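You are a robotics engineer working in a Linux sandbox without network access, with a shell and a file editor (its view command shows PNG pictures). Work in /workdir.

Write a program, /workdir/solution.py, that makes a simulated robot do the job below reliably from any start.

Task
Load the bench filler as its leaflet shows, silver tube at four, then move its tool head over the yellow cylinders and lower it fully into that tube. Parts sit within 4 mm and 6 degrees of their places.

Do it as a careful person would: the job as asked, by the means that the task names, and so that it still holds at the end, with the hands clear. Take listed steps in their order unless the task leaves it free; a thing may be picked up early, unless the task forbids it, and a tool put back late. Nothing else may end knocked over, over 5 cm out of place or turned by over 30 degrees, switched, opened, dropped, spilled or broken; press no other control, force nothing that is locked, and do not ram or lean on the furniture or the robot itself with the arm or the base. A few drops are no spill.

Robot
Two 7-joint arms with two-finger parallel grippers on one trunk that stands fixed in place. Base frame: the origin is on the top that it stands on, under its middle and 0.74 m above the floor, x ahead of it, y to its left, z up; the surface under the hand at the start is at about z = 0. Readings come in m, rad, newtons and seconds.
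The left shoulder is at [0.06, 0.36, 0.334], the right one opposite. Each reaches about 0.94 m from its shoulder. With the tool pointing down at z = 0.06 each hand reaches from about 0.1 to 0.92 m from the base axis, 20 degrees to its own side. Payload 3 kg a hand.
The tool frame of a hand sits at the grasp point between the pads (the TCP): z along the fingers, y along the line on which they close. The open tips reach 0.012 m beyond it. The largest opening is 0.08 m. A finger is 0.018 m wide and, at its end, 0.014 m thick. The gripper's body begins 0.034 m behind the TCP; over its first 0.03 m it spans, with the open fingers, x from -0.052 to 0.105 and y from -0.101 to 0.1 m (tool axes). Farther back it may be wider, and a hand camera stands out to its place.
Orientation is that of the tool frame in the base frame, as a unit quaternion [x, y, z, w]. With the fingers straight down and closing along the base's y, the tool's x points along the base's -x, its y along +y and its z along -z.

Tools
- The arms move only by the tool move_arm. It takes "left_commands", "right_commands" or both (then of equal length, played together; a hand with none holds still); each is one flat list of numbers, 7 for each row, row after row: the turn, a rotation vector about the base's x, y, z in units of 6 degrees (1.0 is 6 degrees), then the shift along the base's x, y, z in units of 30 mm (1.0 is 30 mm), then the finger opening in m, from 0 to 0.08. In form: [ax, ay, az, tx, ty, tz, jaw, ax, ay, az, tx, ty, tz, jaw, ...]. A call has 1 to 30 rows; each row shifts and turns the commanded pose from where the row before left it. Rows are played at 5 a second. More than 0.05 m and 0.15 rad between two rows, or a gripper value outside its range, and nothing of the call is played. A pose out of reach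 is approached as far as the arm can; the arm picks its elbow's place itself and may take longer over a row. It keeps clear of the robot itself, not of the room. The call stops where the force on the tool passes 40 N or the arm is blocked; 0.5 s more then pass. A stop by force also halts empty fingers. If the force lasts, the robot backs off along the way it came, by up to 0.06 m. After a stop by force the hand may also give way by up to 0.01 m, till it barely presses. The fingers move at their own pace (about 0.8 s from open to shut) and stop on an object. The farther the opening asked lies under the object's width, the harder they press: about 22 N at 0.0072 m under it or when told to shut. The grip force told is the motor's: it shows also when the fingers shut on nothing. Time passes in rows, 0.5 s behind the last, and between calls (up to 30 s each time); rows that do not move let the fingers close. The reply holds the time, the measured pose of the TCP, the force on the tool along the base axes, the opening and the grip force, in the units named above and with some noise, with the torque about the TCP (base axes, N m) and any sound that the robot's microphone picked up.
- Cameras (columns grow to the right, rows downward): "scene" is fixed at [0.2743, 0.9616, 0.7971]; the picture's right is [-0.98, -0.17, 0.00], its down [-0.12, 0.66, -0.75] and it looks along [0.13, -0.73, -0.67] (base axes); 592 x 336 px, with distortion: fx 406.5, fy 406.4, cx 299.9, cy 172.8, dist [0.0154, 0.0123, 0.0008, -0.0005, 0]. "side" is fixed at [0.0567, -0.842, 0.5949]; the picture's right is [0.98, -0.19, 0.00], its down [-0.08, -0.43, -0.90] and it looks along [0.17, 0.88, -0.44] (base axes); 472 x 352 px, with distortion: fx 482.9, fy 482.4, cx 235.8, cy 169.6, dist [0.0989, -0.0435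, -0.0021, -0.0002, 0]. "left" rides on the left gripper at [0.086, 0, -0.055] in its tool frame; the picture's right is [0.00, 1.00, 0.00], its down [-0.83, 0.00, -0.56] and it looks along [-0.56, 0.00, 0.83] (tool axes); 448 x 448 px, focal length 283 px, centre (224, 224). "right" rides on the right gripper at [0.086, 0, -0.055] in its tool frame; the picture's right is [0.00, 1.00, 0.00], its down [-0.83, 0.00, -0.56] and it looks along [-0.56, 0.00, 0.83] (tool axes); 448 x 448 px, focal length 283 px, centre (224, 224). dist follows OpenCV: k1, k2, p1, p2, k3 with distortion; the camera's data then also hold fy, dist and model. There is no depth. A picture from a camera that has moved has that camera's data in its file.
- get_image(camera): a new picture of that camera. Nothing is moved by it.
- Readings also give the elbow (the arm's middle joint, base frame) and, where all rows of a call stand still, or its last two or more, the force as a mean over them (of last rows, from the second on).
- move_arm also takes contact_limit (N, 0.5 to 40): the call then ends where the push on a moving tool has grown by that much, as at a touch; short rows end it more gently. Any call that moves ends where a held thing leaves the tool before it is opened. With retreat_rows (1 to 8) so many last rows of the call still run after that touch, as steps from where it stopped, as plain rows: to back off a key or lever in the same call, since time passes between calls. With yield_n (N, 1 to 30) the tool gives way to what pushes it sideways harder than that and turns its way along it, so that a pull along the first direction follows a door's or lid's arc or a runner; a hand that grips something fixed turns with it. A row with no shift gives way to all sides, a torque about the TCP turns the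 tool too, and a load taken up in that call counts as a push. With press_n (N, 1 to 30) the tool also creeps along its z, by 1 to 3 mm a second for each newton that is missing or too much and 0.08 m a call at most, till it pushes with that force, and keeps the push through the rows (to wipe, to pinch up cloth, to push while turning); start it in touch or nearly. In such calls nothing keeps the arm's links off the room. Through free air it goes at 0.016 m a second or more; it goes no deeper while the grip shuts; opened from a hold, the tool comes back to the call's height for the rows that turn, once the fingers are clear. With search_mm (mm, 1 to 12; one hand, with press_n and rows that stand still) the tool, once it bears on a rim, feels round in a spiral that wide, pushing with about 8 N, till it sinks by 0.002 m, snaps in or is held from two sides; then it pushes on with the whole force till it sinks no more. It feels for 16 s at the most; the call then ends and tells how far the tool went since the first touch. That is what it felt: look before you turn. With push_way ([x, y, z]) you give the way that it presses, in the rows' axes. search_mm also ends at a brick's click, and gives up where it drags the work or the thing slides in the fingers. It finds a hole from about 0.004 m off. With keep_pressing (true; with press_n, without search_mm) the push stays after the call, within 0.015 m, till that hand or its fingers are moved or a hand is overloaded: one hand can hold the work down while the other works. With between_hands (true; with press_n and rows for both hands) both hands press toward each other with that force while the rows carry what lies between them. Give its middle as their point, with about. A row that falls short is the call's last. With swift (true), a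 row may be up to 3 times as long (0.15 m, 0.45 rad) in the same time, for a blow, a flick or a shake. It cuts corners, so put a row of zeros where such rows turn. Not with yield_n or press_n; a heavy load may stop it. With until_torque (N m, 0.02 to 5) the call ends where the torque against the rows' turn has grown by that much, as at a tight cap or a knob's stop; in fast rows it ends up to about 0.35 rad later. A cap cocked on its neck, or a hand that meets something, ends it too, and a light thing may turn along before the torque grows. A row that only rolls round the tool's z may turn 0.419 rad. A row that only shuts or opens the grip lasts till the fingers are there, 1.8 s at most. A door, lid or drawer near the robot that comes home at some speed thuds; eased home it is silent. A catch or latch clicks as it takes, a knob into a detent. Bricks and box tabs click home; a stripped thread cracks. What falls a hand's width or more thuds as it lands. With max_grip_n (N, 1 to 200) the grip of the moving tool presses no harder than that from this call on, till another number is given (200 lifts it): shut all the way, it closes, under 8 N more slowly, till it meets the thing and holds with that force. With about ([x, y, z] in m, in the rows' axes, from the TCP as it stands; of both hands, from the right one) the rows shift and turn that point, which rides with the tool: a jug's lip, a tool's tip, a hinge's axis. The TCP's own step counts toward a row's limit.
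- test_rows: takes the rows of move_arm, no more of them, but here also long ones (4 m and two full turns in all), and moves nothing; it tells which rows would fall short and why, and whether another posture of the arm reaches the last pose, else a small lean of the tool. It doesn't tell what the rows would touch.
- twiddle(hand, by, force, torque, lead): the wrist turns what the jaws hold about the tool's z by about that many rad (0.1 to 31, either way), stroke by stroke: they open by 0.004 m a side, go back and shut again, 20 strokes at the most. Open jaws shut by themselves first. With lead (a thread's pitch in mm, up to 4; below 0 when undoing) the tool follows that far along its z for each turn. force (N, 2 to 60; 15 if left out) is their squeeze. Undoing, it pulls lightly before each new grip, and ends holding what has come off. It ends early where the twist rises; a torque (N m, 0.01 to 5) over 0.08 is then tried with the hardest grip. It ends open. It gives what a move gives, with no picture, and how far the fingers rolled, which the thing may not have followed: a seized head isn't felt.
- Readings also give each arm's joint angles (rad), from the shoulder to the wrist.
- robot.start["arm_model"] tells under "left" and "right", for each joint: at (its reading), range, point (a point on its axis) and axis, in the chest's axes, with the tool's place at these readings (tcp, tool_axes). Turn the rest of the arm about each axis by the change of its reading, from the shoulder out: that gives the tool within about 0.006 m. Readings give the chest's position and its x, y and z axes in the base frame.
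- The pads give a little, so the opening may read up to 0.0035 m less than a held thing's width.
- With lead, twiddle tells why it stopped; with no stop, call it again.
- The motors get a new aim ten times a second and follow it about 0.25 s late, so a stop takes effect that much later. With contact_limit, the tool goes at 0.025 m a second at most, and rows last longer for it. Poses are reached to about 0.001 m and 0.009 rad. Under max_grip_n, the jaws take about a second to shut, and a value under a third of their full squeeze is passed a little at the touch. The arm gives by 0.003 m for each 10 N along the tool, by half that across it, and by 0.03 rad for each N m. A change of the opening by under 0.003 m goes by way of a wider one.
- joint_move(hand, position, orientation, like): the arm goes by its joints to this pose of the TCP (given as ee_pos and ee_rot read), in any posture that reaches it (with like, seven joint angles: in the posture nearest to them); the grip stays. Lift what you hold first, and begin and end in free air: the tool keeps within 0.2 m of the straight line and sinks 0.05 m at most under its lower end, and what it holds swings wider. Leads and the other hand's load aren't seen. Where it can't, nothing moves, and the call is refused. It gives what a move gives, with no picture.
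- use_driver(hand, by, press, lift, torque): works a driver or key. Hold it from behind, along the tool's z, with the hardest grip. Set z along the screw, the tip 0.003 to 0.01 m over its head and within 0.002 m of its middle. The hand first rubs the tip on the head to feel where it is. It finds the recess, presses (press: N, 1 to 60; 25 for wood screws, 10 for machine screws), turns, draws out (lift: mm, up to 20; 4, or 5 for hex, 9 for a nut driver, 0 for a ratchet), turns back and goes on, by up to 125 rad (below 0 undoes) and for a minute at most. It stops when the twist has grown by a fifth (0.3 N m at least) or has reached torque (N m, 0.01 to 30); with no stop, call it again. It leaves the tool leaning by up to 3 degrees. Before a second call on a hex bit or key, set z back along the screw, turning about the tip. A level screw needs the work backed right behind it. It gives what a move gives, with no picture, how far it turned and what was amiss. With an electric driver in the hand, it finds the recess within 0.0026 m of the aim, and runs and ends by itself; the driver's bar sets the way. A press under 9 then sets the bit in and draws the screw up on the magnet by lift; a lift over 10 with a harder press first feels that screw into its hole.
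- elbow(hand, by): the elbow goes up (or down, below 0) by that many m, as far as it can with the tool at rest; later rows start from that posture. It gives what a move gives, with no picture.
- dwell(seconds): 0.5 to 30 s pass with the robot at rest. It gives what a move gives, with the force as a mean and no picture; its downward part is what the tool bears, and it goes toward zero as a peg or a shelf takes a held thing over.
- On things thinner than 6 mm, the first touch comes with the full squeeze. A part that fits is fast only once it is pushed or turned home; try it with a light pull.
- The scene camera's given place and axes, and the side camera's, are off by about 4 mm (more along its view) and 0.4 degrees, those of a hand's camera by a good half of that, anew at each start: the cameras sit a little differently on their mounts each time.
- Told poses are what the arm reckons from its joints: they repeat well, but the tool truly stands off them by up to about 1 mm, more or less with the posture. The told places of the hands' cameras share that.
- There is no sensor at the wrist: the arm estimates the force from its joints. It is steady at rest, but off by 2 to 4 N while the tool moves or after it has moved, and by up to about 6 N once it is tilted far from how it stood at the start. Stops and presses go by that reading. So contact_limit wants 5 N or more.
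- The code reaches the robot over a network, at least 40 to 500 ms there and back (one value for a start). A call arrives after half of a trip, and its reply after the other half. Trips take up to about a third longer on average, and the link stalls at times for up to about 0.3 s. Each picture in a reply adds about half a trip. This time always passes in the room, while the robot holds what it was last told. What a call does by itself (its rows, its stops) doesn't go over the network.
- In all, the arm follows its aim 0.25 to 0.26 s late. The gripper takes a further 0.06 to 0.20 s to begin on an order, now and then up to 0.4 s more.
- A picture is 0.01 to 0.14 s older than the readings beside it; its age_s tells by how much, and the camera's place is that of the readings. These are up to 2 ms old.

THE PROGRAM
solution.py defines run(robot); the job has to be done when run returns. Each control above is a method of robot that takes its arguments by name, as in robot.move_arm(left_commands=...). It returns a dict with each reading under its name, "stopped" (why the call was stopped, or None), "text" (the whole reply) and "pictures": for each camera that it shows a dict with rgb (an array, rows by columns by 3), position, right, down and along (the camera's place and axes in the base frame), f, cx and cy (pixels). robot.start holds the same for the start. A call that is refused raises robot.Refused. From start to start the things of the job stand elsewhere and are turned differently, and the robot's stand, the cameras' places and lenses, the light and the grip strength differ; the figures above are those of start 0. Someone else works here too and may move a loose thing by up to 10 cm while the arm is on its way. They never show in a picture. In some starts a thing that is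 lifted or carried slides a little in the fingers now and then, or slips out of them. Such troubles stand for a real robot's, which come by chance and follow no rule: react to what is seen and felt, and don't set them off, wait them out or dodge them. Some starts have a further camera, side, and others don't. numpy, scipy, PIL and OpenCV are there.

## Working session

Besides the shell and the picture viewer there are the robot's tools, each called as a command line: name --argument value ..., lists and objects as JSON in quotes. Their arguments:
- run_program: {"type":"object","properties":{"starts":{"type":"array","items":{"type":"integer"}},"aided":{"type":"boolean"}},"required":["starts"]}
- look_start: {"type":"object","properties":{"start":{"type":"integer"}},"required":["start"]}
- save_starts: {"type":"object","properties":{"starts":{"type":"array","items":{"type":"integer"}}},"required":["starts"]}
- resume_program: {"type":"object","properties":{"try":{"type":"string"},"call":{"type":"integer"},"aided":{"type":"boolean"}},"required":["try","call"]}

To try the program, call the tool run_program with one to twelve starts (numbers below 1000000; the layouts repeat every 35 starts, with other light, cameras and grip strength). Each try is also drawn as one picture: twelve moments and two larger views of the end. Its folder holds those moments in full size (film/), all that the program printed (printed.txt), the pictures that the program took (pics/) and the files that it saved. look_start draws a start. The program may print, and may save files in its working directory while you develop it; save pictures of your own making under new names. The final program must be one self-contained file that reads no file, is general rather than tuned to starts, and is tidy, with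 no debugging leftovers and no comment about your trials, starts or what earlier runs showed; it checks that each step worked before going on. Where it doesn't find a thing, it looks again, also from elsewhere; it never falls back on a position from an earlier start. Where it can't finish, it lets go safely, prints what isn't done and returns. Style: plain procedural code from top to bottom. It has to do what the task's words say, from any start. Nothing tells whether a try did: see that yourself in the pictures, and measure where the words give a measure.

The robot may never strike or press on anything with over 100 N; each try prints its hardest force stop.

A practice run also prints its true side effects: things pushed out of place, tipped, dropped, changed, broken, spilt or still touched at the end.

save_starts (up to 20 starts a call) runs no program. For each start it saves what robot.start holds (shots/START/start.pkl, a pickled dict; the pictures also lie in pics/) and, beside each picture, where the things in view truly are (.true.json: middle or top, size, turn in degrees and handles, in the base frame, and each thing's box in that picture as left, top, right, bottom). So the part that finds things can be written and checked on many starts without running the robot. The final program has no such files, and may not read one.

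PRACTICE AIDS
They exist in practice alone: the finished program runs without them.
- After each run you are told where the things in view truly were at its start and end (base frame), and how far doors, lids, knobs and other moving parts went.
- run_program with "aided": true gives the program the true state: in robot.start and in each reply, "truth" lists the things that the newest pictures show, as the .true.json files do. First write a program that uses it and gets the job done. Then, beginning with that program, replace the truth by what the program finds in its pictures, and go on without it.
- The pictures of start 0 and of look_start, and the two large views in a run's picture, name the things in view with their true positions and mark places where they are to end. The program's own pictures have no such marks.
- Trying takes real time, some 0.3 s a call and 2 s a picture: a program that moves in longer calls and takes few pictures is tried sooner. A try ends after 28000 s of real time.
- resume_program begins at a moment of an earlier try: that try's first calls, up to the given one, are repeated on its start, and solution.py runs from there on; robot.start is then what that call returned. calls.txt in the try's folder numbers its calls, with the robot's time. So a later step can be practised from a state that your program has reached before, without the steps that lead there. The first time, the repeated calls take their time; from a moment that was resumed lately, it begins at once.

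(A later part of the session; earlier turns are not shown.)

View /workdir/v/end_check1.png

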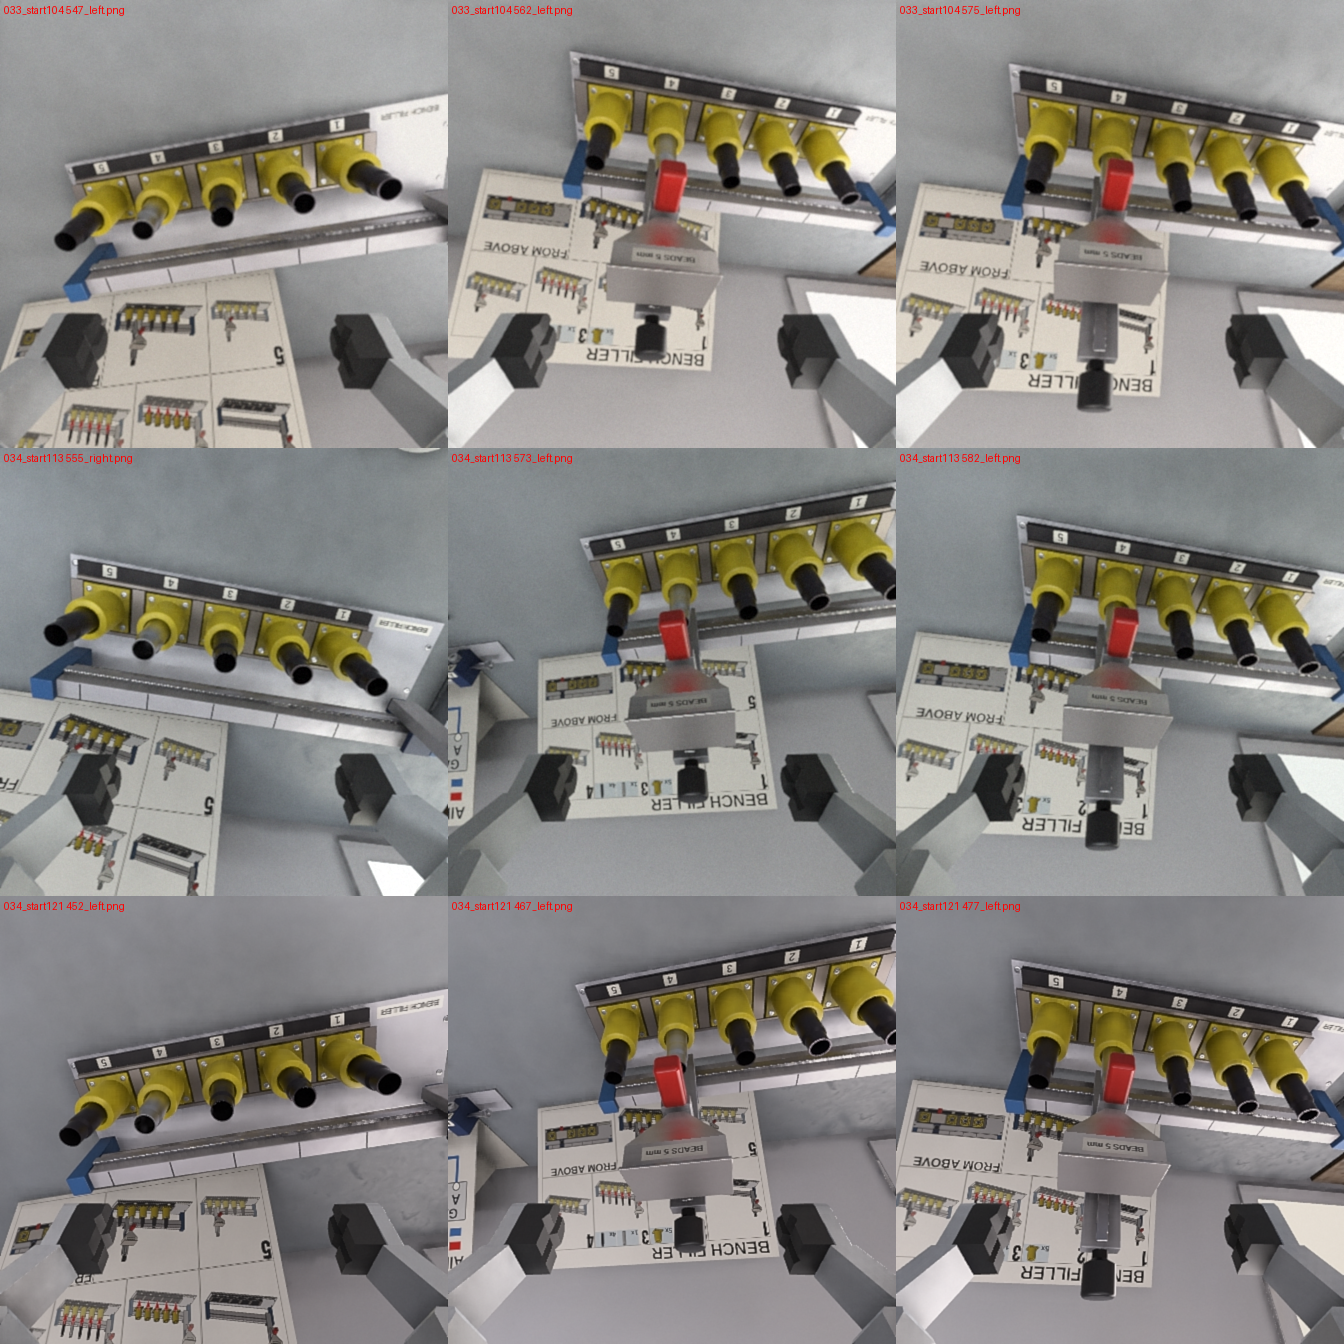

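run_program --starts '[124,125,126,127,128,129,130,131,132,133,134,135]'

```text
start 124: the program ran to its end; ended at 546 s after 355 calls; force stops 0; side effects: none; picture: runs/035_start124/film.png
truly, at the start (base frame, m): small yellow cylinder middle [0.165, -0.025, 0.035], turned 156.0 degrees; short black tube middle [0.239, 0.57, 0.063], turned -90.0 degrees; small yellow cylinder middle [0.236, -0.14, 0.035], turned -46.0 degrees; short black tube middle [0.471, 0.57, 0.063], turned -90.0 degrees; small yellow cylinder middle [0.252, 0.001, 0.035], turned 81.0 degrees; short black tube middle [0.355, 0.57, 0.063], turned -90.0 degrees; small yellow cylinder middle [0.285, -0.234, 0.035], turned -54.0 degrees; short silver tube middle [0.297, 0.57, 0.063], turned -90.0 degrees; small yellow cylinder middle [0.458, -0.069, 0.035], turned 5.0 degrees; short black tube middle [0.413, 0.57, 0.063], turned -90.0 degrees; filler tool head middle [0.361, 0.45, 0.249], slid to 0.0 (shut 0.0, open 0.04); filler carriage middle [0.415, 0.45, 0.182], slid to 0.0 (shut 0.0, open 0.407); hose chart middle [0.624, -0.54, 0.133], turned -90.0 degrees; yellow hose plug middle [0.375, -0.29, 0.008], turned -90.0 degrees; yellow hose plug middle [0.375, -0.37, 0.008], turned -90.0 degrees; blue hose plug middle [0.375, -0.43, 0.008], turned -90.0 degrees
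truly, at the end (base frame, m): small yellow cylinder middle [0.359, 0.195, 0.051], turned -180.0 degrees; short black tube middle [0.36, 0.043, 0.086], turned -180.0 degrees; small yellow cylinder middle [0.359, 0.119, 0.051], turned 90.0 degrees; short black tube middle [0.36, 0.347, 0.086], turned -165.0 degrees; small yellow cylinder middle [0.36, 0.347, 0.051], turned 180.0 degrees; short black tube middle [0.359, 0.194, 0.086], turned -165.0 degrees; small yellow cylinder middle [0.36, 0.043, 0.051], turned 0.0 degrees; short silver tube middle [0.359, 0.119, 0.086], turned 180.0 degrees; small yellow cylinder middle [0.359, 0.271, 0.051], turned -180.0 degrees; short black tube middle [0.36, 0.27, 0.086], turned -180.0 degrees
truly, parts that move: filler tool head slides from 0 (shut) to 40 (open) mm: 0 at the start, 0 to 40 on the way, 40 at the end; filler carriage slides from 0 (shut) to 407 (open) mm: 0 at the start, 0 to 331.2 on the way, 331.2 at the end
Done: the filler is loaded and its head is down in the silver tube.

start 125: the program ran to its end; ended at 1167 s after 591 calls; force stops 0; side effects: none; picture: runs/035_start125/film.png
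truly, at the start (base frame, m): small yellow cylinder middle [0.182, -0.059, 0.035], turned 69.0 degrees; short black tube middle [0.239, 0.57, 0.063], turned -90.0 degrees; small yellow cylinder middle [0.229, -0.151, 0.035], turned -143.0 degrees; short black tube middle [0.471, 0.57, 0.063], turned -90.0 degrees; small yellow cylinder middle [0.227, 0.042, 0.035], turned -77.0 degrees; short black tube middle [0.355, 0.57, 0.063], turned -90.0 degrees; small yellow cylinder middle [0.342, -0.17, 0.035], turned -116.0 degrees; short silver tube middle [0.297, 0.57, 0.063], turned -90.0 degrees; small yellow cylinder middle [0.426, -0.072, 0.035], turned -97.0 degrees; short black tube middle [0.413, 0.57, 0.063], turned -90.0 degrees; filler leaflet middle [0.612, -0.004, 0.133], turned -90.0 degrees; hose chart middle [0.624, -0.54, 0.133], turned -90.0 degrees; filler carriage middle [0.415, 0.45, 0.182], slid to 0.0 (shut 0.0, open 0.407); yellow hose plug middle [0.375, -0.29, 0.008], turned -90.0 degrees; filler tool head middle [0.361, 0.45, 0.249], slid to 0.0 (shut 0.0, open 0.04); yellow hose plug middle [0.375, -0.37, 0.008], turned -90.0 degrees
truly, at the end (base frame, m): small yellow cylinder middle [0.36, 0.195, 0.051], turned 180.0 degrees; short black tube middle [0.36, 0.043, 0.086], turned -172.0 degrees; small yellow cylinder middle [0.361, 0.043, 0.051], turned -90.0 degrees; short black tube middle [0.36, 0.272, 0.086], turned -165.0 degrees; small yellow cylinder middle [0.36, 0.347, 0.051], turned 0.0 degrees; short black tube middle [0.36, 0.195, 0.086], turned 150.0 degrees; small yellow cylinder middle [0.36, 0.119, 0.051], turned 0.0 degrees; short silver tube middle [0.359, 0.118, 0.086], turned -165.0 degrees; small yellow cylinder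 middle [0.36, 0.272, 0.051], turned -90.0 degrees; short black tube middle [0.359, 0.346, 0.086], turned -40.0 degrees
truly, parts that move: filler carriage slides from 0 (shut) to 407 (open) mm: 0 at the start, 0 to 331.1 on the way, 331.1 at the end; filler tool head slides from 0 (shut) to 40 (open) mm: 0 at the start, 0 to 40 on the way, 40 at the end
A holder slipped out of the fingers and has to be found again.
A tube slipped out of the fingers and has to be found again.
A tube slipped out of the fingers and has to be found again.
Done: the filler is loaded and its head is down in the silver tube.

start 126: the program ran to its end; ended at 553 s after 352 calls; force stops 0; side effects: none; picture: runs/035_start126/film.png
truly, at the start (base frame, m): small yellow cylinder middle [0.171, 0.033, 0.035], turned 134.0 degrees; short black tube middle [0.239, 0.57, 0.063], turned -90.0 degrees; small yellow cylinder middle [0.112, -0.109, 0.035], turned 103.0 degrees; short black tube middle [0.471, 0.57, 0.063], turned -90.0 degrees; small yellow cylinder middle [0.287, -0.076, 0.035], turned 33.0 degrees; short black tube middle [0.355, 0.57, 0.063], turned -90.0 degrees; small yellow cylinder middle [0.273, -0.161, 0.035], turned -1.0 degrees; short silver tube middle [0.297, 0.57, 0.063], turned -90.0 degrees; small yellow cylinder middle [0.466, -0.165, 0.035], turned 159.0 degrees; short black tube middle [0.413, 0.57, 0.063], turned -90.0 degrees; filler carriage middle [0.415, 0.45, 0.182], slid to 0.0 (shut 0.0, open 0.407); filler tool head middle [0.361, 0.45, 0.249], slid to 0.0 (shut 0.0, open 0.04); hose chart middle [0.624, -0.54, 0.133], turned -90.0 degrees; yellow hose plug middle [0.375, -0.29, 0.008], turned -90.0 degrees;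 filler leaflet middle [0.614, 0.02, 0.133], turned -90.0 degrees; yellow hose plug middle [0.375, -0.37, 0.008], turned -90.0 degrees
truly, at the end (base frame, m): small yellow cylinder middle [0.36, 0.346, 0.051], turned -90.0 degrees; short black tube middle [0.36, 0.042, 0.086], turned 180.0 degrees; small yellow cylinder middle [0.36, 0.042, 0.051], turned -180.0 degrees; short black tube middle [0.36, 0.346, 0.086], turned -165.0 degrees; small yellow cylinder middle [0.359, 0.27, 0.051], turned -180.0 degrees; short black tube middle [0.36, 0.194, 0.086], turned -168.0 degrees; small yellow cylinder middle [0.36, 0.195, 0.051], turned 180.0 degrees; short silver tube middle [0.36, 0.118, 0.086], turned 180.0 degrees; small yellow cylinder middle [0.36, 0.119, 0.051], turned 180.0 degrees; short black tube middle [0.359, 0.27, 0.086], turned 180.0 degrees
truly, parts that move: filler carriage slides from 0 (shut) to 407 (open) mm: 0 at the start, 0 to 332.1 on the way, 331.2 at the end; filler tool head slides from 0 (shut) to 40 (open) mm: 0 at the start, 0 to 40 on the way, 40 at the end
Done: the filler is loaded and its head is down in the silver tube.

start 127: the program ran to its end; ended at 639 s after 391 calls; force stops 0; side effects: none; picture: runs/035_start127/film.png
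truly, at the start (base frame, m): small yellow cylinder middle [0.177, -0.022, 0.035], turned -57.0 degrees; short black tube middle [0.239, 0.57, 0.063], turned -90.0 degrees; small yellow cylinder middle [0.249, -0.219, 0.035], turned -13.0 degrees; short black tube middle [0.471, 0.57, 0.063], turned -90.0 degrees; small yellow cylinder middle [0.298, -0.113, 0.035], turned -87.0 degrees; short black tube middle [0.355, 0.57, 0.063], turned -90.0 degrees; small yellow cylinder middle [0.393, -0.196, 0.035], turned -107.0 degrees; short silver tube middle [0.297, 0.57, 0.063], turned -90.0 degrees; small yellow cylinder middle [0.434, -0.079, 0.035], turned -76.0 degrees; short black tube middle [0.413, 0.57, 0.063], turned -90.0 degrees; filler tool head middle [0.361, 0.45, 0.249], slid to 0.0 (shut 0.0, open 0.04); filler carriage middle [0.415, 0.45, 0.182], slid to 0.0 (shut 0.0, open 0.407); yellow hose plug middle [0.375, -0.37, 0.008], turned -90.0 degrees; blue hose plug middle [0.375, -0.43, 0.008], turned -90.0 degrees; yellow hose plug middle [0.375, -0.29, 0.008], turned -90.0 degrees; hose chart middle [0.624, -0.54, 0.133], turned -90.0 degrees
truly, at the end (base frame, m): small yellow cylinder middle [0.36, 0.271, 0.051], turned 0.0 degrees; short black tube middle [0.36, 0.042, 0.086], turned 180.0 degrees; small yellow cylinder middle [0.36, 0.042, 0.051], turned 0.0 degrees; short black tube middle [0.36, 0.347, 0.086], turned -165.0 degrees; small yellow cylinder middle [0.36, 0.194, 0.051], turned 0.0 degrees; short black tube middle [0.359, 0.194, 0.086], turned -165.0 degrees; small yellow cylinder middle [0.361, 0.119, 0.051], turned 0.0 degrees; short silver tube middle [0.36, 0.119, 0.086], turned 180.0 degrees; small yellow cylinder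 middle [0.36, 0.347, 0.051], turned -90.0 degrees; short black tube middle [0.36, 0.27, 0.086], turned 180.0 degrees
truly, parts that move: filler tool head slides from 0 (shut) to 40 (open) mm: 0 at the start, 0 to 40 on the way, 40 at the end; filler carriage slides from 0 (shut) to 407 (open) mm: 0 at the start, 0 to 331.3 on the way, 331.1 at the end
Done: the filler is loaded and its head is down in the silver tube.

start 128: the program ran to its end; ended at 550 s after 350 calls; force stops 0; side effects: none; picture: runs/035_start128/film.png
truly, at the start (base frame, m): small yellow cylinder middle [0.242, -0.095, 0.035], turned 77.0 degrees; short black tube middle [0.239, 0.57, 0.063], turned -90.0 degrees; small yellow cylinder middle [0.132, -0.205, 0.035], turned 53.0 degrees; short black tube middle [0.471, 0.57, 0.063], turned -90.0 degrees; small yellow cylinder middle [0.331, -0.073, 0.035], turned -37.0 degrees; short black tube middle [0.355, 0.57, 0.063], turned -90.0 degrees; small yellow cylinder middle [0.405, -0.189, 0.035], turned 42.0 degrees; short silver tube middle [0.297, 0.57, 0.063], turned -90.0 degrees; small yellow cylinder middle [0.454, -0.079, 0.035], turned -7.0 degrees; short black tube middle [0.413, 0.57, 0.063], turned -90.0 degrees; filler leaflet middle [0.614, 0.02, 0.133], turned -90.0 degrees; hose chart middle [0.624, -0.54, 0.133], turned -90.0 degrees; blue hose plug middle [0.375, -0.43, 0.008], turned -90.0 degrees; yellow hose plug middle [0.375, -0.37, 0.008], turned -90.0 degrees; blue hose plug middle [0.375, -0.51, 0.008], turned -90.0 degrees; filler tool head middle [0.361, 0.45, 0.249], slid to 0.0 (shut 0.0, open 0.04)
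truly, at the end (base frame, m): small yellow cylinder middle [0.359, 0.195, 0.051], turned -180.0 degrees; short black tube middle [0.359, 0.043, 0.086], turned 165.0 degrees; small yellow cylinder middle [0.36, 0.043, 0.051], turned 180.0 degrees; short black tube middle [0.359, 0.348, 0.086], turned -165.0 degrees; small yellow cylinder middle [0.36, 0.348, 0.051], turned 90.0 degrees; short black tube middle [0.359, 0.194, 0.086], turned 150.0 degrees; small yellow cylinder middle [0.359, 0.119, 0.051], turned 90.0 degrees; short silver tube middle [0.359, 0.12, 0.086], turned -180.0 degrees; small yellow cylinder middle [0.359, 0.272, 0.051], turned -180.0 degrees; short black tube middle [0.358, 0.272, 0.086], turned -180.0 degrees
truly, parts that move: filler tool head slides from 0 (shut) to 40 (open) mm: 0 at the start, 0 to 40 on the way, 40 at the end; filler carriage slides from 0 (shut) to 407 (open) mm: 0 at the start, 0 to 331.3 on the way, 331.3 at the end
Done: the filler is loaded and its head is down in the silver tube.

start 129: the program ran to its end; ended at 553 s after 356 calls; force stops 0; side effects: none; picture: runs/035_start129/film.png
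truly, at the start (base frame, m): small yellow cylinder middle [0.213, 0.031, 0.035], turned 51.0 degrees; short black tube middle [0.239, 0.57, 0.063], turned -90.0 degrees; small yellow cylinder middle [0.138, -0.15, 0.035], turned 105.0 degrees; short black tube middle [0.471, 0.57, 0.063], turned -90.0 degrees; small yellow cylinder middle [0.35, -0.074, 0.035], turned -92.0 degrees; short black tube middle [0.355, 0.57, 0.063], turned -90.0 degrees; small yellow cylinder middle [0.308, -0.171, 0.035], turned -37.0 degrees; short silver tube middle [0.297, 0.57, 0.063], turned -90.0 degrees; small yellow cylinder middle [0.433, -0.11, 0.035], turned 145.0 degrees; short black tube middle [0.413, 0.57, 0.063], turned -90.0 degrees; filler tool head middle [0.361, 0.45, 0.249], slid to 0.0 (shut 0.0, open 0.04); filler carriage middle [0.415, 0.45, 0.182], slid to 0.0 (shut 0.0, open 0.407); hose chart middle [0.624, -0.54, 0.133], turned -90.0 degrees; yellow hose plug middle [0.375, -0.29, 0.008], turned -90.0 degrees; yellow hose plug middle [0.375, -0.37, 0.008], turned -90.0 degrees; filler leaflet middle [0.614, 0.02, 0.133], turned -90.0 degrees
truly, at the end (base frame, m): small yellow cylinder middle [0.359, 0.347, 0.051], turned -180.0 degrees; short black tube middle [0.359, 0.043, 0.086], turned -150.0 degrees; small yellow cylinder middle [0.36, 0.043, 0.051], turned 90.0 degrees; short black tube middle [0.359, 0.347, 0.086], turned -165.0 degrees; small yellow cylinder middle [0.359, 0.271, 0.051], turned -90.0 degrees; short black tube middle [0.36, 0.194, 0.086], turned -165.0 degrees; small yellow cylinder middle [0.36, 0.119, 0.051], turned 90.0 degrees; short silver tube middle [0.36, 0.12, 0.086], turned -135.0 degrees; small yellow cylinder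 middle [0.359, 0.195, 0.051], turned -90.0 degrees; short black tube middle [0.359, 0.271, 0.086], turned -180.0 degrees
truly, parts that move: filler tool head slides from 0 (shut) to 40 (open) mm: 0 at the start, 0 to 40 on the way, 40 at the end; filler carriage slides from 0 (shut) to 407 (open) mm: 0 at the start, 0 to 331.6 on the way, 331.3 at the end
Done: the filler is loaded and its head is down in the silver tube.

start 130: the program ran to its end; ended at 595 s after 365 calls; force stops 0; side effects: none; picture: runs/035_start130/film.png
truly, at the start (base frame, m): small yellow cylinder middle [0.192, 0.115, 0.035], turned 162.0 degrees; short black tube middle [0.239, 0.67, 0.063], turned -90.0 degrees; small yellow cylinder middle [0.217, -0.051, 0.035], turned -59.0 degrees; short black tube middle [0.471, 0.67, 0.063], turned -90.0 degrees; small yellow cylinder middle [0.327, 0.045, 0.035], turned -20.0 degrees; short black tube middle [0.355, 0.67, 0.063], turned -90.0 degrees; small yellow cylinder middle [0.312, -0.086, 0.035], turned -136.0 degrees; short silver tube middle [0.297, 0.67, 0.063], turned -90.0 degrees; small yellow cylinder middle [0.444, 0.014, 0.035], turned -98.0 degrees; short black tube middle [0.413, 0.67, 0.063], turned -90.0 degrees; filler leaflet middle [0.605, 0.092, 0.133], turned -90.0 degrees; filler tool head middle [0.361, 0.55, 0.249], slid to 0.0 (shut 0.0, open 0.04); filler carriage middle [0.415, 0.55, 0.182], slid to 0.0 (shut 0.0, open 0.407); yellow hose plug middle [0.375, -0.19, 0.008], turned -90.0 degrees; hose chart middle [0.624, -0.44, 0.133], turned -90.0 degrees; yellow hose plug middle [0.375, -0.27, 0.008], turned -90.0 degrees
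truly, at the end (base frame, m): small yellow cylinder middle [0.359, 0.371, 0.051], turned 90.0 degrees; short black tube middle [0.36, 0.143, 0.086], turned -165.0 degrees; small yellow cylinder middle [0.359, 0.219, 0.051], turned 0.0 degrees; short black tube middle [0.359, 0.447, 0.086], turned -120.0 degrees; small yellow cylinder middle [0.359, 0.447, 0.051], turned 180.0 degrees; short black tube middle [0.359, 0.295, 0.086], turned 180.0 degrees; small yellow cylinder middle [0.36, 0.144, 0.051], turned -90.0 degrees; short silver tube middle [0.359, 0.219, 0.086], turned 165.0 degrees; small yellow cylinder middle [0.36, 0.295, 0.051], turned 0.0 degrees; short black tube middle [0.359, 0.37, 0.086], turned -180.0 degrees
truly, parts that move: filler tool head slides from 0 (shut) to 40 (open) mm: 0 at the start, 0 to 40 on the way, 40 at the end; filler carriage slides from 0 (shut) to 407 (open) mm: 0 at the start, 0 to 331.3 on the way, 330.9 at the end
Done: the filler is loaded and its head is down in the silver tube.

start 131: the program ran to its end; ended at 646 s after 373 calls; force stops 0; side effects: none; picture: runs/035_start131/film.png
truly, at the start (base frame, m): small yellow cylinder middle [0.189, -0.056, 0.035], turned -169.0 degrees; short black tube middle [0.239, 0.57, 0.063], turned -90.0 degrees; small yellow cylinder middle [0.238, -0.136, 0.035], turned -97.0 degrees; short black tube middle [0.471, 0.57, 0.063], turned -90.0 degrees; small yellow cylinder middle [0.352, -0.077, 0.035], turned -73.0 degrees; short black tube middle [0.355, 0.57, 0.063], turned -90.0 degrees; small yellow cylinder middle [0.378, -0.222, 0.035], turned 76.0 degrees; short silver tube middle [0.297, 0.57, 0.063], turned -90.0 degrees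; small yellow cylinder middle [0.437, -0.072, 0.035], turned -91.0 degrees; short black tube middle [0.413, 0.57, 0.063], turned -90.0 degrees; filler tool head middle [0.361, 0.45, 0.249], slid to 0.0 (shut 0.0, open 0.04); filler carriage middle [0.415, 0.45, 0.182], slid to 0.0 (shut 0.0, open 0.407); yellow hose plug middle [0.375, -0.29, 0.008], turned -90.0 degrees; yellow hose plug middle [0.375, -0.37, 0.008], turned -90.0 degrees; blue hose plug middle [0.375, -0.43, 0.008], turned -90.0 degrees; hose chart middle [0.624, -0.54, 0.133], turned -90.0 degrees
truly, at the end (base frame, m): small yellow cylinder middle [0.359, 0.196, 0.051], turned -90.0 degrees; short black tube middle [0.36, 0.044, 0.086], turned 165.0 degrees; small yellow cylinder middle [0.359, 0.118, 0.051], turned 90.0 degrees; short black tube middle [0.36, 0.348, 0.086], turned -165.0 degrees; small yellow cylinder middle [0.359, 0.348, 0.051], turned 90.0 degrees; short black tube middle [0.359, 0.196, 0.086], turned -165.0 degrees; small yellow cylinder middle [0.361, 0.044, 0.051], turned 90.0 degrees; short silver tube middle [0.359, 0.118, 0.086], turned -165.0 degrees; small yellow cylinder middle [0.36, 0.271, 0.051], turned 90.0 degrees; short black tube middle [0.359, 0.27, 0.086], turned -180.0 degrees
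truly, parts that move: filler tool head slides from 0 (shut) to 40 (open) mm: 0 at the start, 0 to 40 on the way, 40 at the end; filler carriage slides from 0 (shut) to 407 (open) mm: 0 at the start, 0 to 331.7 on the way, 331.2 at the end
A holder slipped out of the fingers and has to be found again.
A holder slipped out of the fingers and has to be found again.
Done: the filler is loaded and its head is down in the silver tube.

start 132: the program ran to its end; ended at 662 s after 399 calls; force stops 0; side effects: none; picture: runs/035_start132/film.png
truly, at the start (base frame, m): small yellow cylinder middle [0.091, -0.111, 0.035], turned 176.0 degrees; short black tube middle [0.239, 0.47, 0.063], turned -90.0 degrees; small yellow cylinder middle [0.136, -0.2, 0.035], turned 122.0 degrees; short black tube middle [0.471, 0.47, 0.063], turned -90.0 degrees; small yellow cylinder middle [0.254, -0.184, 0.035], turned -62.0 degrees; short black tube middle [0.355, 0.47, 0.063], turned -90.0 degrees; small yellow cylinder middle [0.344, -0.252, 0.035], turned 24.0 degrees; short silver tube middle [0.297, 0.47, 0.063], turned -90.0 degrees; small yellow cylinder middle [0.413, -0.156, 0.035], turned 82.0 degrees; short black tube middle [0.413, 0.47, 0.063], turned -90.0 degrees; filler tool head middle [0.361, 0.35, 0.249], slid to 0.0 (shut 0.0, open 0.04); filler carriage middle [0.415, 0.35, 0.182], slid to 0.0 (shut 0.0, open 0.407); hose chart middle [0.624, -0.64, 0.133], turned -90.0 degrees; yellow hose plug middle [0.375, -0.47, 0.008], turned -90.0 degrees; blue hose plug middle [0.375, -0.53, 0.008], turned -90.0 degrees; yellow hose plug middle [0.375, -0.39, 0.008], turned -90.0 degrees
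truly, at the end (base frame, m): small yellow cylinder middle [0.359, 0.094, 0.051], turned -90.0 degrees; short black tube middle [0.36, 0.095, 0.086], turned -120.0 degrees; small yellow cylinder middle [0.36, -0.057, 0.051], turned -90.0 degrees; short black tube middle [0.36, 0.247, 0.086], turned -165.0 degrees; small yellow cylinder middle [0.359, 0.171, 0.051], turned 90.0 degrees; short black tube middle [0.359, -0.056, 0.086], turned -120.0 degrees; small yellow cylinder middle [0.36, 0.018, 0.051], turned 90.0 degrees; short silver tube middle [0.359, 0.018, 0.086], turned -135.0 degrees; small yellow cylinder middle [0.36, 0.247, 0.051], turned 90.0 degrees; short black tube middle [0.36, 0.171, 0.086], turned 150.0 degrees
truly, parts that move: filler tool head slides from 0 (shut) to 40 (open) mm: 0 at the start, 0 to 40 on the way, 40 at the end; filler carriage slides from 0 (shut) to 407 (open) mm: 0 at the start, 0 to 331.4 on the way, 331.3 at the end
Done: the filler is loaded and its head is down in the silver tube.

start 133: the program ran to its end; ended at 639 s after 356 calls; force stops 0; side effects: none; picture: runs/035_start133/film.png
truly, at the start (base frame, m): small yellow cylinder middle [0.147, 0.065, 0.035], turned 60.0 degrees; short black tube middle [0.239, 0.57, 0.063], turned -90.0 degrees; small yellow cylinder middle [0.263, -0.212, 0.035], turned 94.0 degrees; short black tube middle [0.471, 0.57, 0.063], turned -90.0 degrees; small yellow cylinder middle [0.24, -0.034, 0.035], turned -129.0 degrees; short black tube middle [0.355, 0.57, 0.063], turned -90.0 degrees; small yellow cylinder middle [0.401, -0.192, 0.035], turned -102.0 degrees; short silver tube middle [0.297, 0.57, 0.063], turned -90.0 degrees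; small yellow cylinder middle [0.346, -0.095, 0.035], turned 97.0 degrees; short black tube middle [0.413, 0.57, 0.063], turned -90.0 degrees; hose chart middle [0.624, -0.54, 0.133], turned -90.0 degrees; yellow hose plug middle [0.375, -0.37, 0.008], turned -90.0 degrees; filler carriage middle [0.415, 0.45, 0.182], slid to 0.0 (shut 0.0, open 0.407); yellow hose plug middle [0.375, -0.29, 0.008], turned -90.0 degrees; blue hose plug middle [0.375, -0.43, 0.008], turned -90.0 degrees; filler tool head middle [0.361, 0.45, 0.249], slid to 0.0 (shut 0.0, open 0.04)
truly, at the end (base frame, m): small yellow cylinder middle [0.36, 0.347, 0.051], turned 180.0 degrees; short black tube middle [0.36, 0.043, 0.086], turned 165.0 degrees; small yellow cylinder middle [0.359, 0.042, 0.051], turned 90.0 degrees; short black tube middle [0.36, 0.347, 0.086], turned -165.0 degrees; small yellow cylinder middle [0.359, 0.271, 0.051], turned 0.0 degrees; short black tube middle [0.36, 0.195, 0.086], turned -165.0 degrees; small yellow cylinder middle [0.359, 0.119, 0.051], turned 0.0 degrees; short silver tube middle [0.36, 0.119, 0.086], turned -165.0 degrees; small yellow cylinder middle [0.359, 0.195, 0.051], turned 90.0 degrees; short black tube middle [0.359, 0.271, 0.086], turned 180.0 degrees
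truly, parts that move: filler carriage slides from 0 (shut) to 407 (open) mm: 0 at the start, 0 to 331.5 on the way, 331.3 at the end; filler tool head slides from 0 (shut) to 40 (open) mm: 0 at the start, 0 to 40 on the way, 40 at the end
Done: the filler is loaded and its head is down in the silver tube.

start 134: the program ran to its end; ended at 939 s after 491 calls; force stops 0; side effects: none; picture: runs/035_start134/film.png
truly, at the start (base frame, m): small yellow cylinder middle [0.225, 0.059, 0.035], turned 12.0 degrees; short black tube middle [0.239, 0.67, 0.063], turned -90.0 degrees; small yellow cylinder middle [0.145, -0.08, 0.035], turned 4.0 degrees; short black tube middle [0.471, 0.67, 0.063], turned -90.0 degrees; small yellow cylinder middle [0.355, 0.009, 0.035], turned 160.0 degrees; short black tube middle [0.355, 0.67, 0.063], turned -90.0 degrees; small yellow cylinder middle [0.297, -0.087, 0.035], turned 170.0 degrees; short silver tube middle [0.297, 0.67, 0.063], turned -90.0 degrees; small yellow cylinder middle [0.446, -0.044, 0.035], turned 132.0 degrees; short black tube middle [0.413, 0.67, 0.063], turned -90.0 degrees; filler tool head middle [0.361, 0.55, 0.249], slid to 0.0 (shut 0.0, open 0.04); hose chart middle [0.624, -0.44, 0.133], turned -90.0 degrees; filler carriage middle [0.415, 0.55, 0.182], slid to 0.0 (shut 0.0, open 0.407); yellow hose plug middle [0.375, -0.19, 0.008], turned -90.0 degrees; yellow hose plug middle [0.375, -0.27, 0.008], turned -90.0 degrees; blue hose plug middle [0.375, -0.33, 0.008], turned -90.0 degrees
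truly, at the end (base frame, m): small yellow cylinder middle [0.359, 0.371, 0.051], turned 0.0 degrees; short black tube middle [0.359, 0.143, 0.086], turned -165.0 degrees; small yellow cylinder middle [0.359, 0.143, 0.051], turned 90.0 degrees; short black tube middle [0.36, 0.447, 0.086], turned -135.0 degrees; small yellow cylinder middle [0.359, 0.447, 0.051], turned 0.0 degrees; short black tube middle [0.359, 0.294, 0.086], turned -165.0 degrees; small yellow cylinder middle [0.359, 0.218, 0.051], turned -90.0 degrees; short silver tube middle [0.359, 0.219, 0.086], turned 146.0 degrees; small yellow cylinder middle [0.359, 0.294, 0.051], turned -180.0 degrees; short black tube middle [0.358, 0.371, 0.086], turned -101.0 degrees
truly, parts that move: filler tool head slides from 0 (shut) to 40 (open) mm: 0 at the start, 0 to 40 on the way, 40 at the end; filler carriage slides from 0 (shut) to 407 (open) mm: 0 at the start, 0 to 331.3 on the way, 330.9 at the end
A tube slipped out of the fingers and has to be found again.
Done: the filler is loaded and its head is down in the silver tube.

start 135: the program ran to its end; ended at 635 s after 371 calls; force stops 0; side effects: none; picture: runs/035_start135/film.png
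truly, at the start (base frame, m): small yellow cylinder middle [0.244, 0.016, 0.035], turned -141.0 degrees; short black tube middle [0.239, 0.67, 0.063], turned -90.0 degrees; small yellow cylinder middle [0.147, -0.126, 0.035], turned 8.0 degrees; short black tube middle [0.471, 0.67, 0.063], turned -90.0 degrees; small yellow cylinder middle [0.367, 0.031, 0.035], turned -120.0 degrees; short black tube middle [0.355, 0.67, 0.063], turned -90.0 degrees; small yellow cylinder middle [0.373, -0.125, 0.035], turned -116.0 degrees; short silver tube middle [0.297, 0.67, 0.063], turned -90.0 degrees; small yellow cylinder middle [0.465, 0.056, 0.035], turned 27.0 degrees; short black tube middle [0.413, 0.67, 0.063], turned -90.0 degrees; filler tool head middle [0.361, 0.55, 0.249], slid to 0.0 (shut 0.0, open 0.04); hose chart middle [0.624, -0.44, 0.133], turned -90.0 degrees; filler carriage middle [0.415, 0.55, 0.182], slid to 0.0 (shut 0.0, open 0.407); filler leaflet middle [0.614, 0.12, 0.133], turned -90.0 degrees; yellow hose plug middle [0.375, -0.19, 0.008], turned -90.0 degrees; yellow hose plug middle [0.375, -0.27, 0.008], turned -90.0 degrees
truly, at the end (base frame, m): small yellow cylinder middle [0.36, 0.447, 0.051], turned 90.0 degrees; short black tube middle [0.36, 0.143, 0.086], turned -180.0 degrees; small yellow cylinder middle [0.36, 0.143, 0.051], turned 90.0 degrees; short black tube middle [0.359, 0.448, 0.086], turned -120.0 degrees; small yellow cylinder middle [0.359, 0.296, 0.051], turned 0.0 degrees; short black tube middle [0.36, 0.296, 0.086], turned -165.0 degrees; small yellow cylinder middle [0.36, 0.219, 0.051], turned 0.0 degrees; short silver tube middle [0.36, 0.219, 0.086], turned 165.0 degrees; small yellow cylinder middle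 [0.359, 0.371, 0.051], turned -90.0 degrees; short black tube middle [0.358, 0.37, 0.086], turned -165.0 degrees
truly, parts that move: filler tool head slides from 0 (shut) to 40 (open) mm: 0 at the start, 0 to 40 on the way, 40 at the end; filler carriage slides from 0 (shut) to 407 (open) mm: 0 at the start, 0 to 331.3 on the way, 330.9 at the end
Done: the filler is loaded and its head is down in the silver tube.
```

```bash
cd /workdir && cmp solution.py runs/035_start135/solution.py && cmp solution.py runs/034_start112/solution.py && echo same; grep -c "DBG\|truth\|pickle" solution.py; grep -c slipped runs/03[45]_*/printed.txt | grep -v ':0'; cat runs/03[45]_*/printed.txt | sort | uniq -c; python - <<'E'
import glob, numpy as np
from PIL import Image, ImageDraw
runs=sorted(glob.glob('runs/03[45]_*'))
W,H=448,230
im=Image.new('RGB',(W*4,H*6))
for k,r in enumerate(runs):
    p=Image.open(sorted(glob.glob(r+'/pics/*.png'))[-4]).convert('RGB').crop((0,80,448,310))
    ImageDraw.Draw(p).text((4,4),r[5:],fill=(255,0,0)); im.paste(p,(k%4*W,k//4*H))
im.save('v/end_check2.png')
im=Image.new('RGB',(1344,1380))
for k,r in enumerate(('runs/035_start125','runs/035_start134')):
    im.paste(Image.open(sorted(glob.glob(r+'/pics/*.png'))[-4]).convert('RGB').crop((0,80,448,310)).resize((1344,690),Image.LANCZOS).point(lambda v:int(255*(v/255)**0.65)),(0,690*k))
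im.save('v/end_check3.png')
E
```

```text
same
0
runs/034_start113/printed.txt:1
runs/034_start116/printed.txt:1
runs/034_start121/printed.txt:3
runs/035_start125/printed.txt:3
runs/035_start131/printed.txt:2
runs/035_start134/printed.txt:1
      5 A holder slipped out of the fingers and has to be found again.
      6 A tube slipped out of the fingers and has to be found again.
     24 Done: the filler is loaded and its head is down in the silver tube.
```

View /workdir/v/end_check2.png

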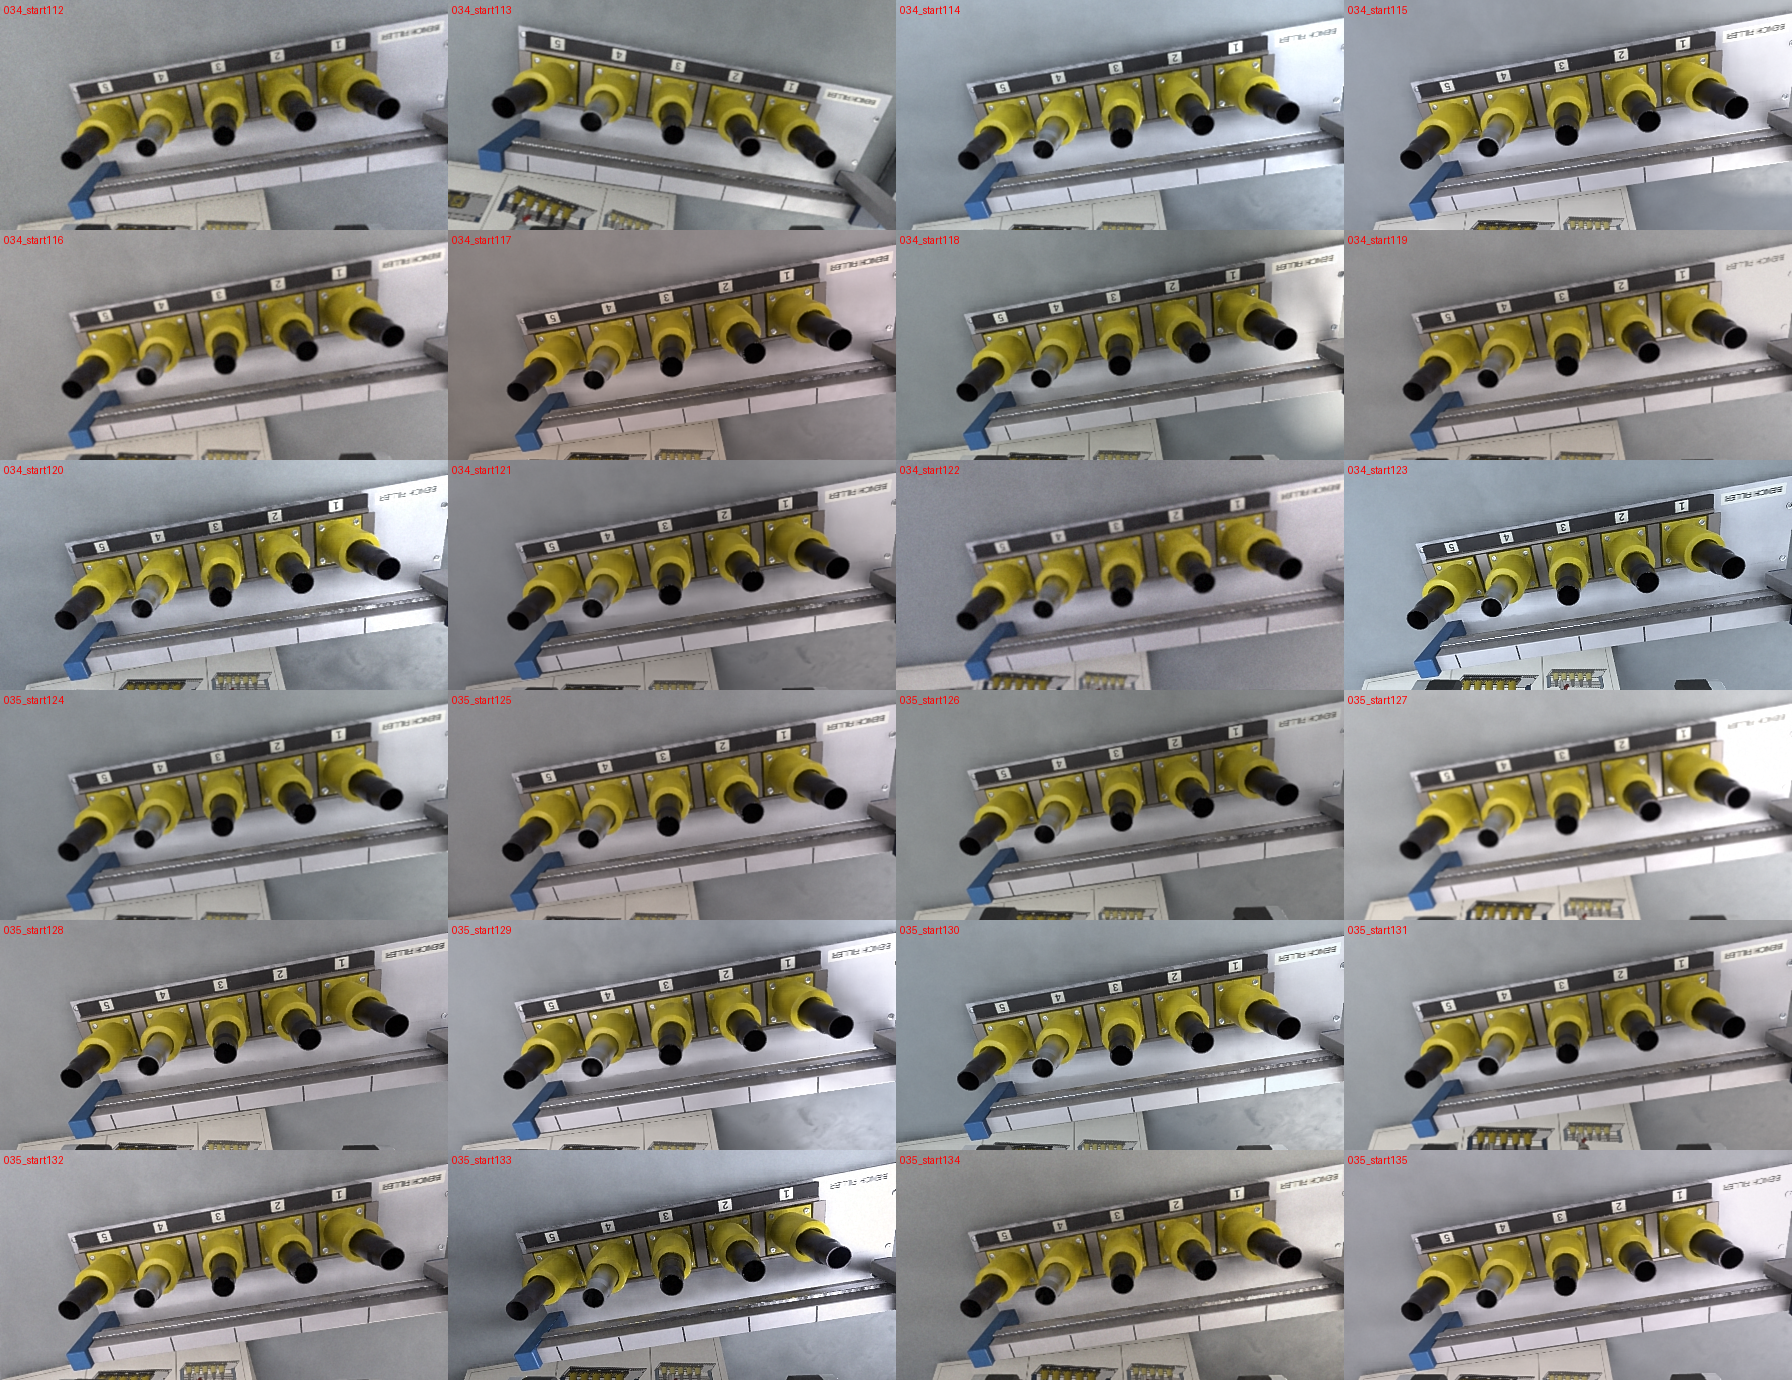

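View /workdir/v/end_check3.png

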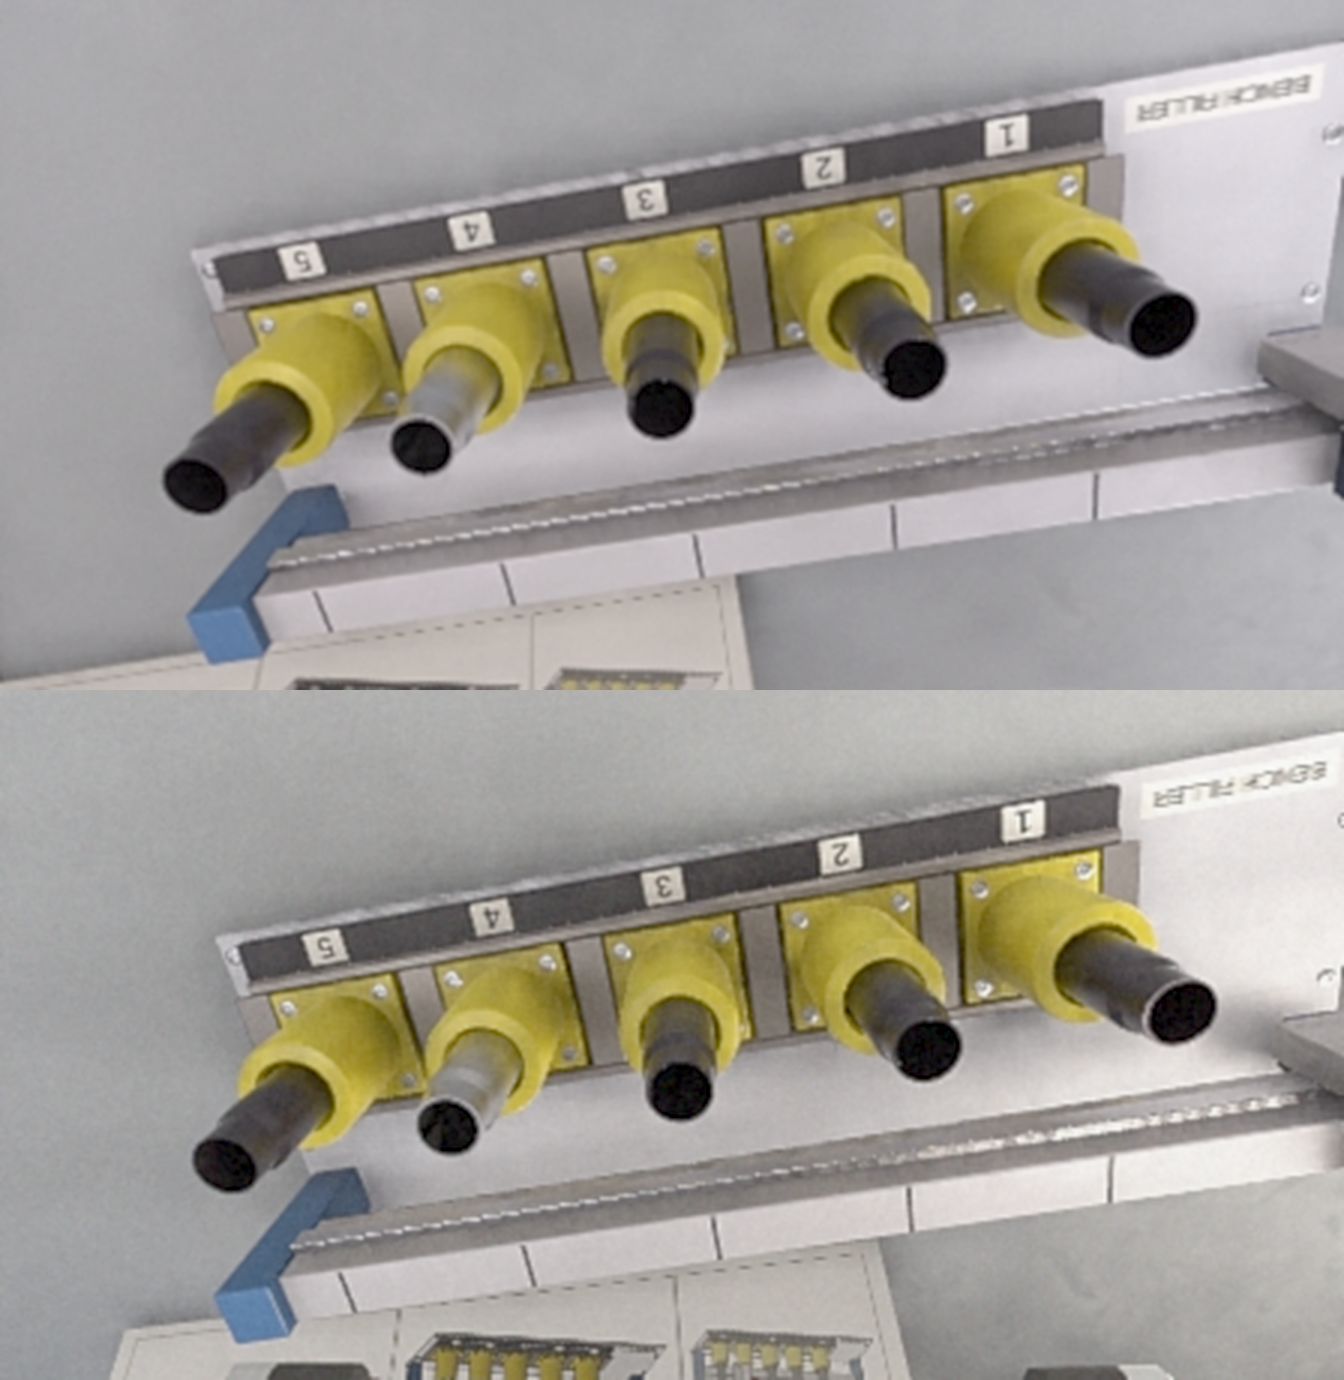

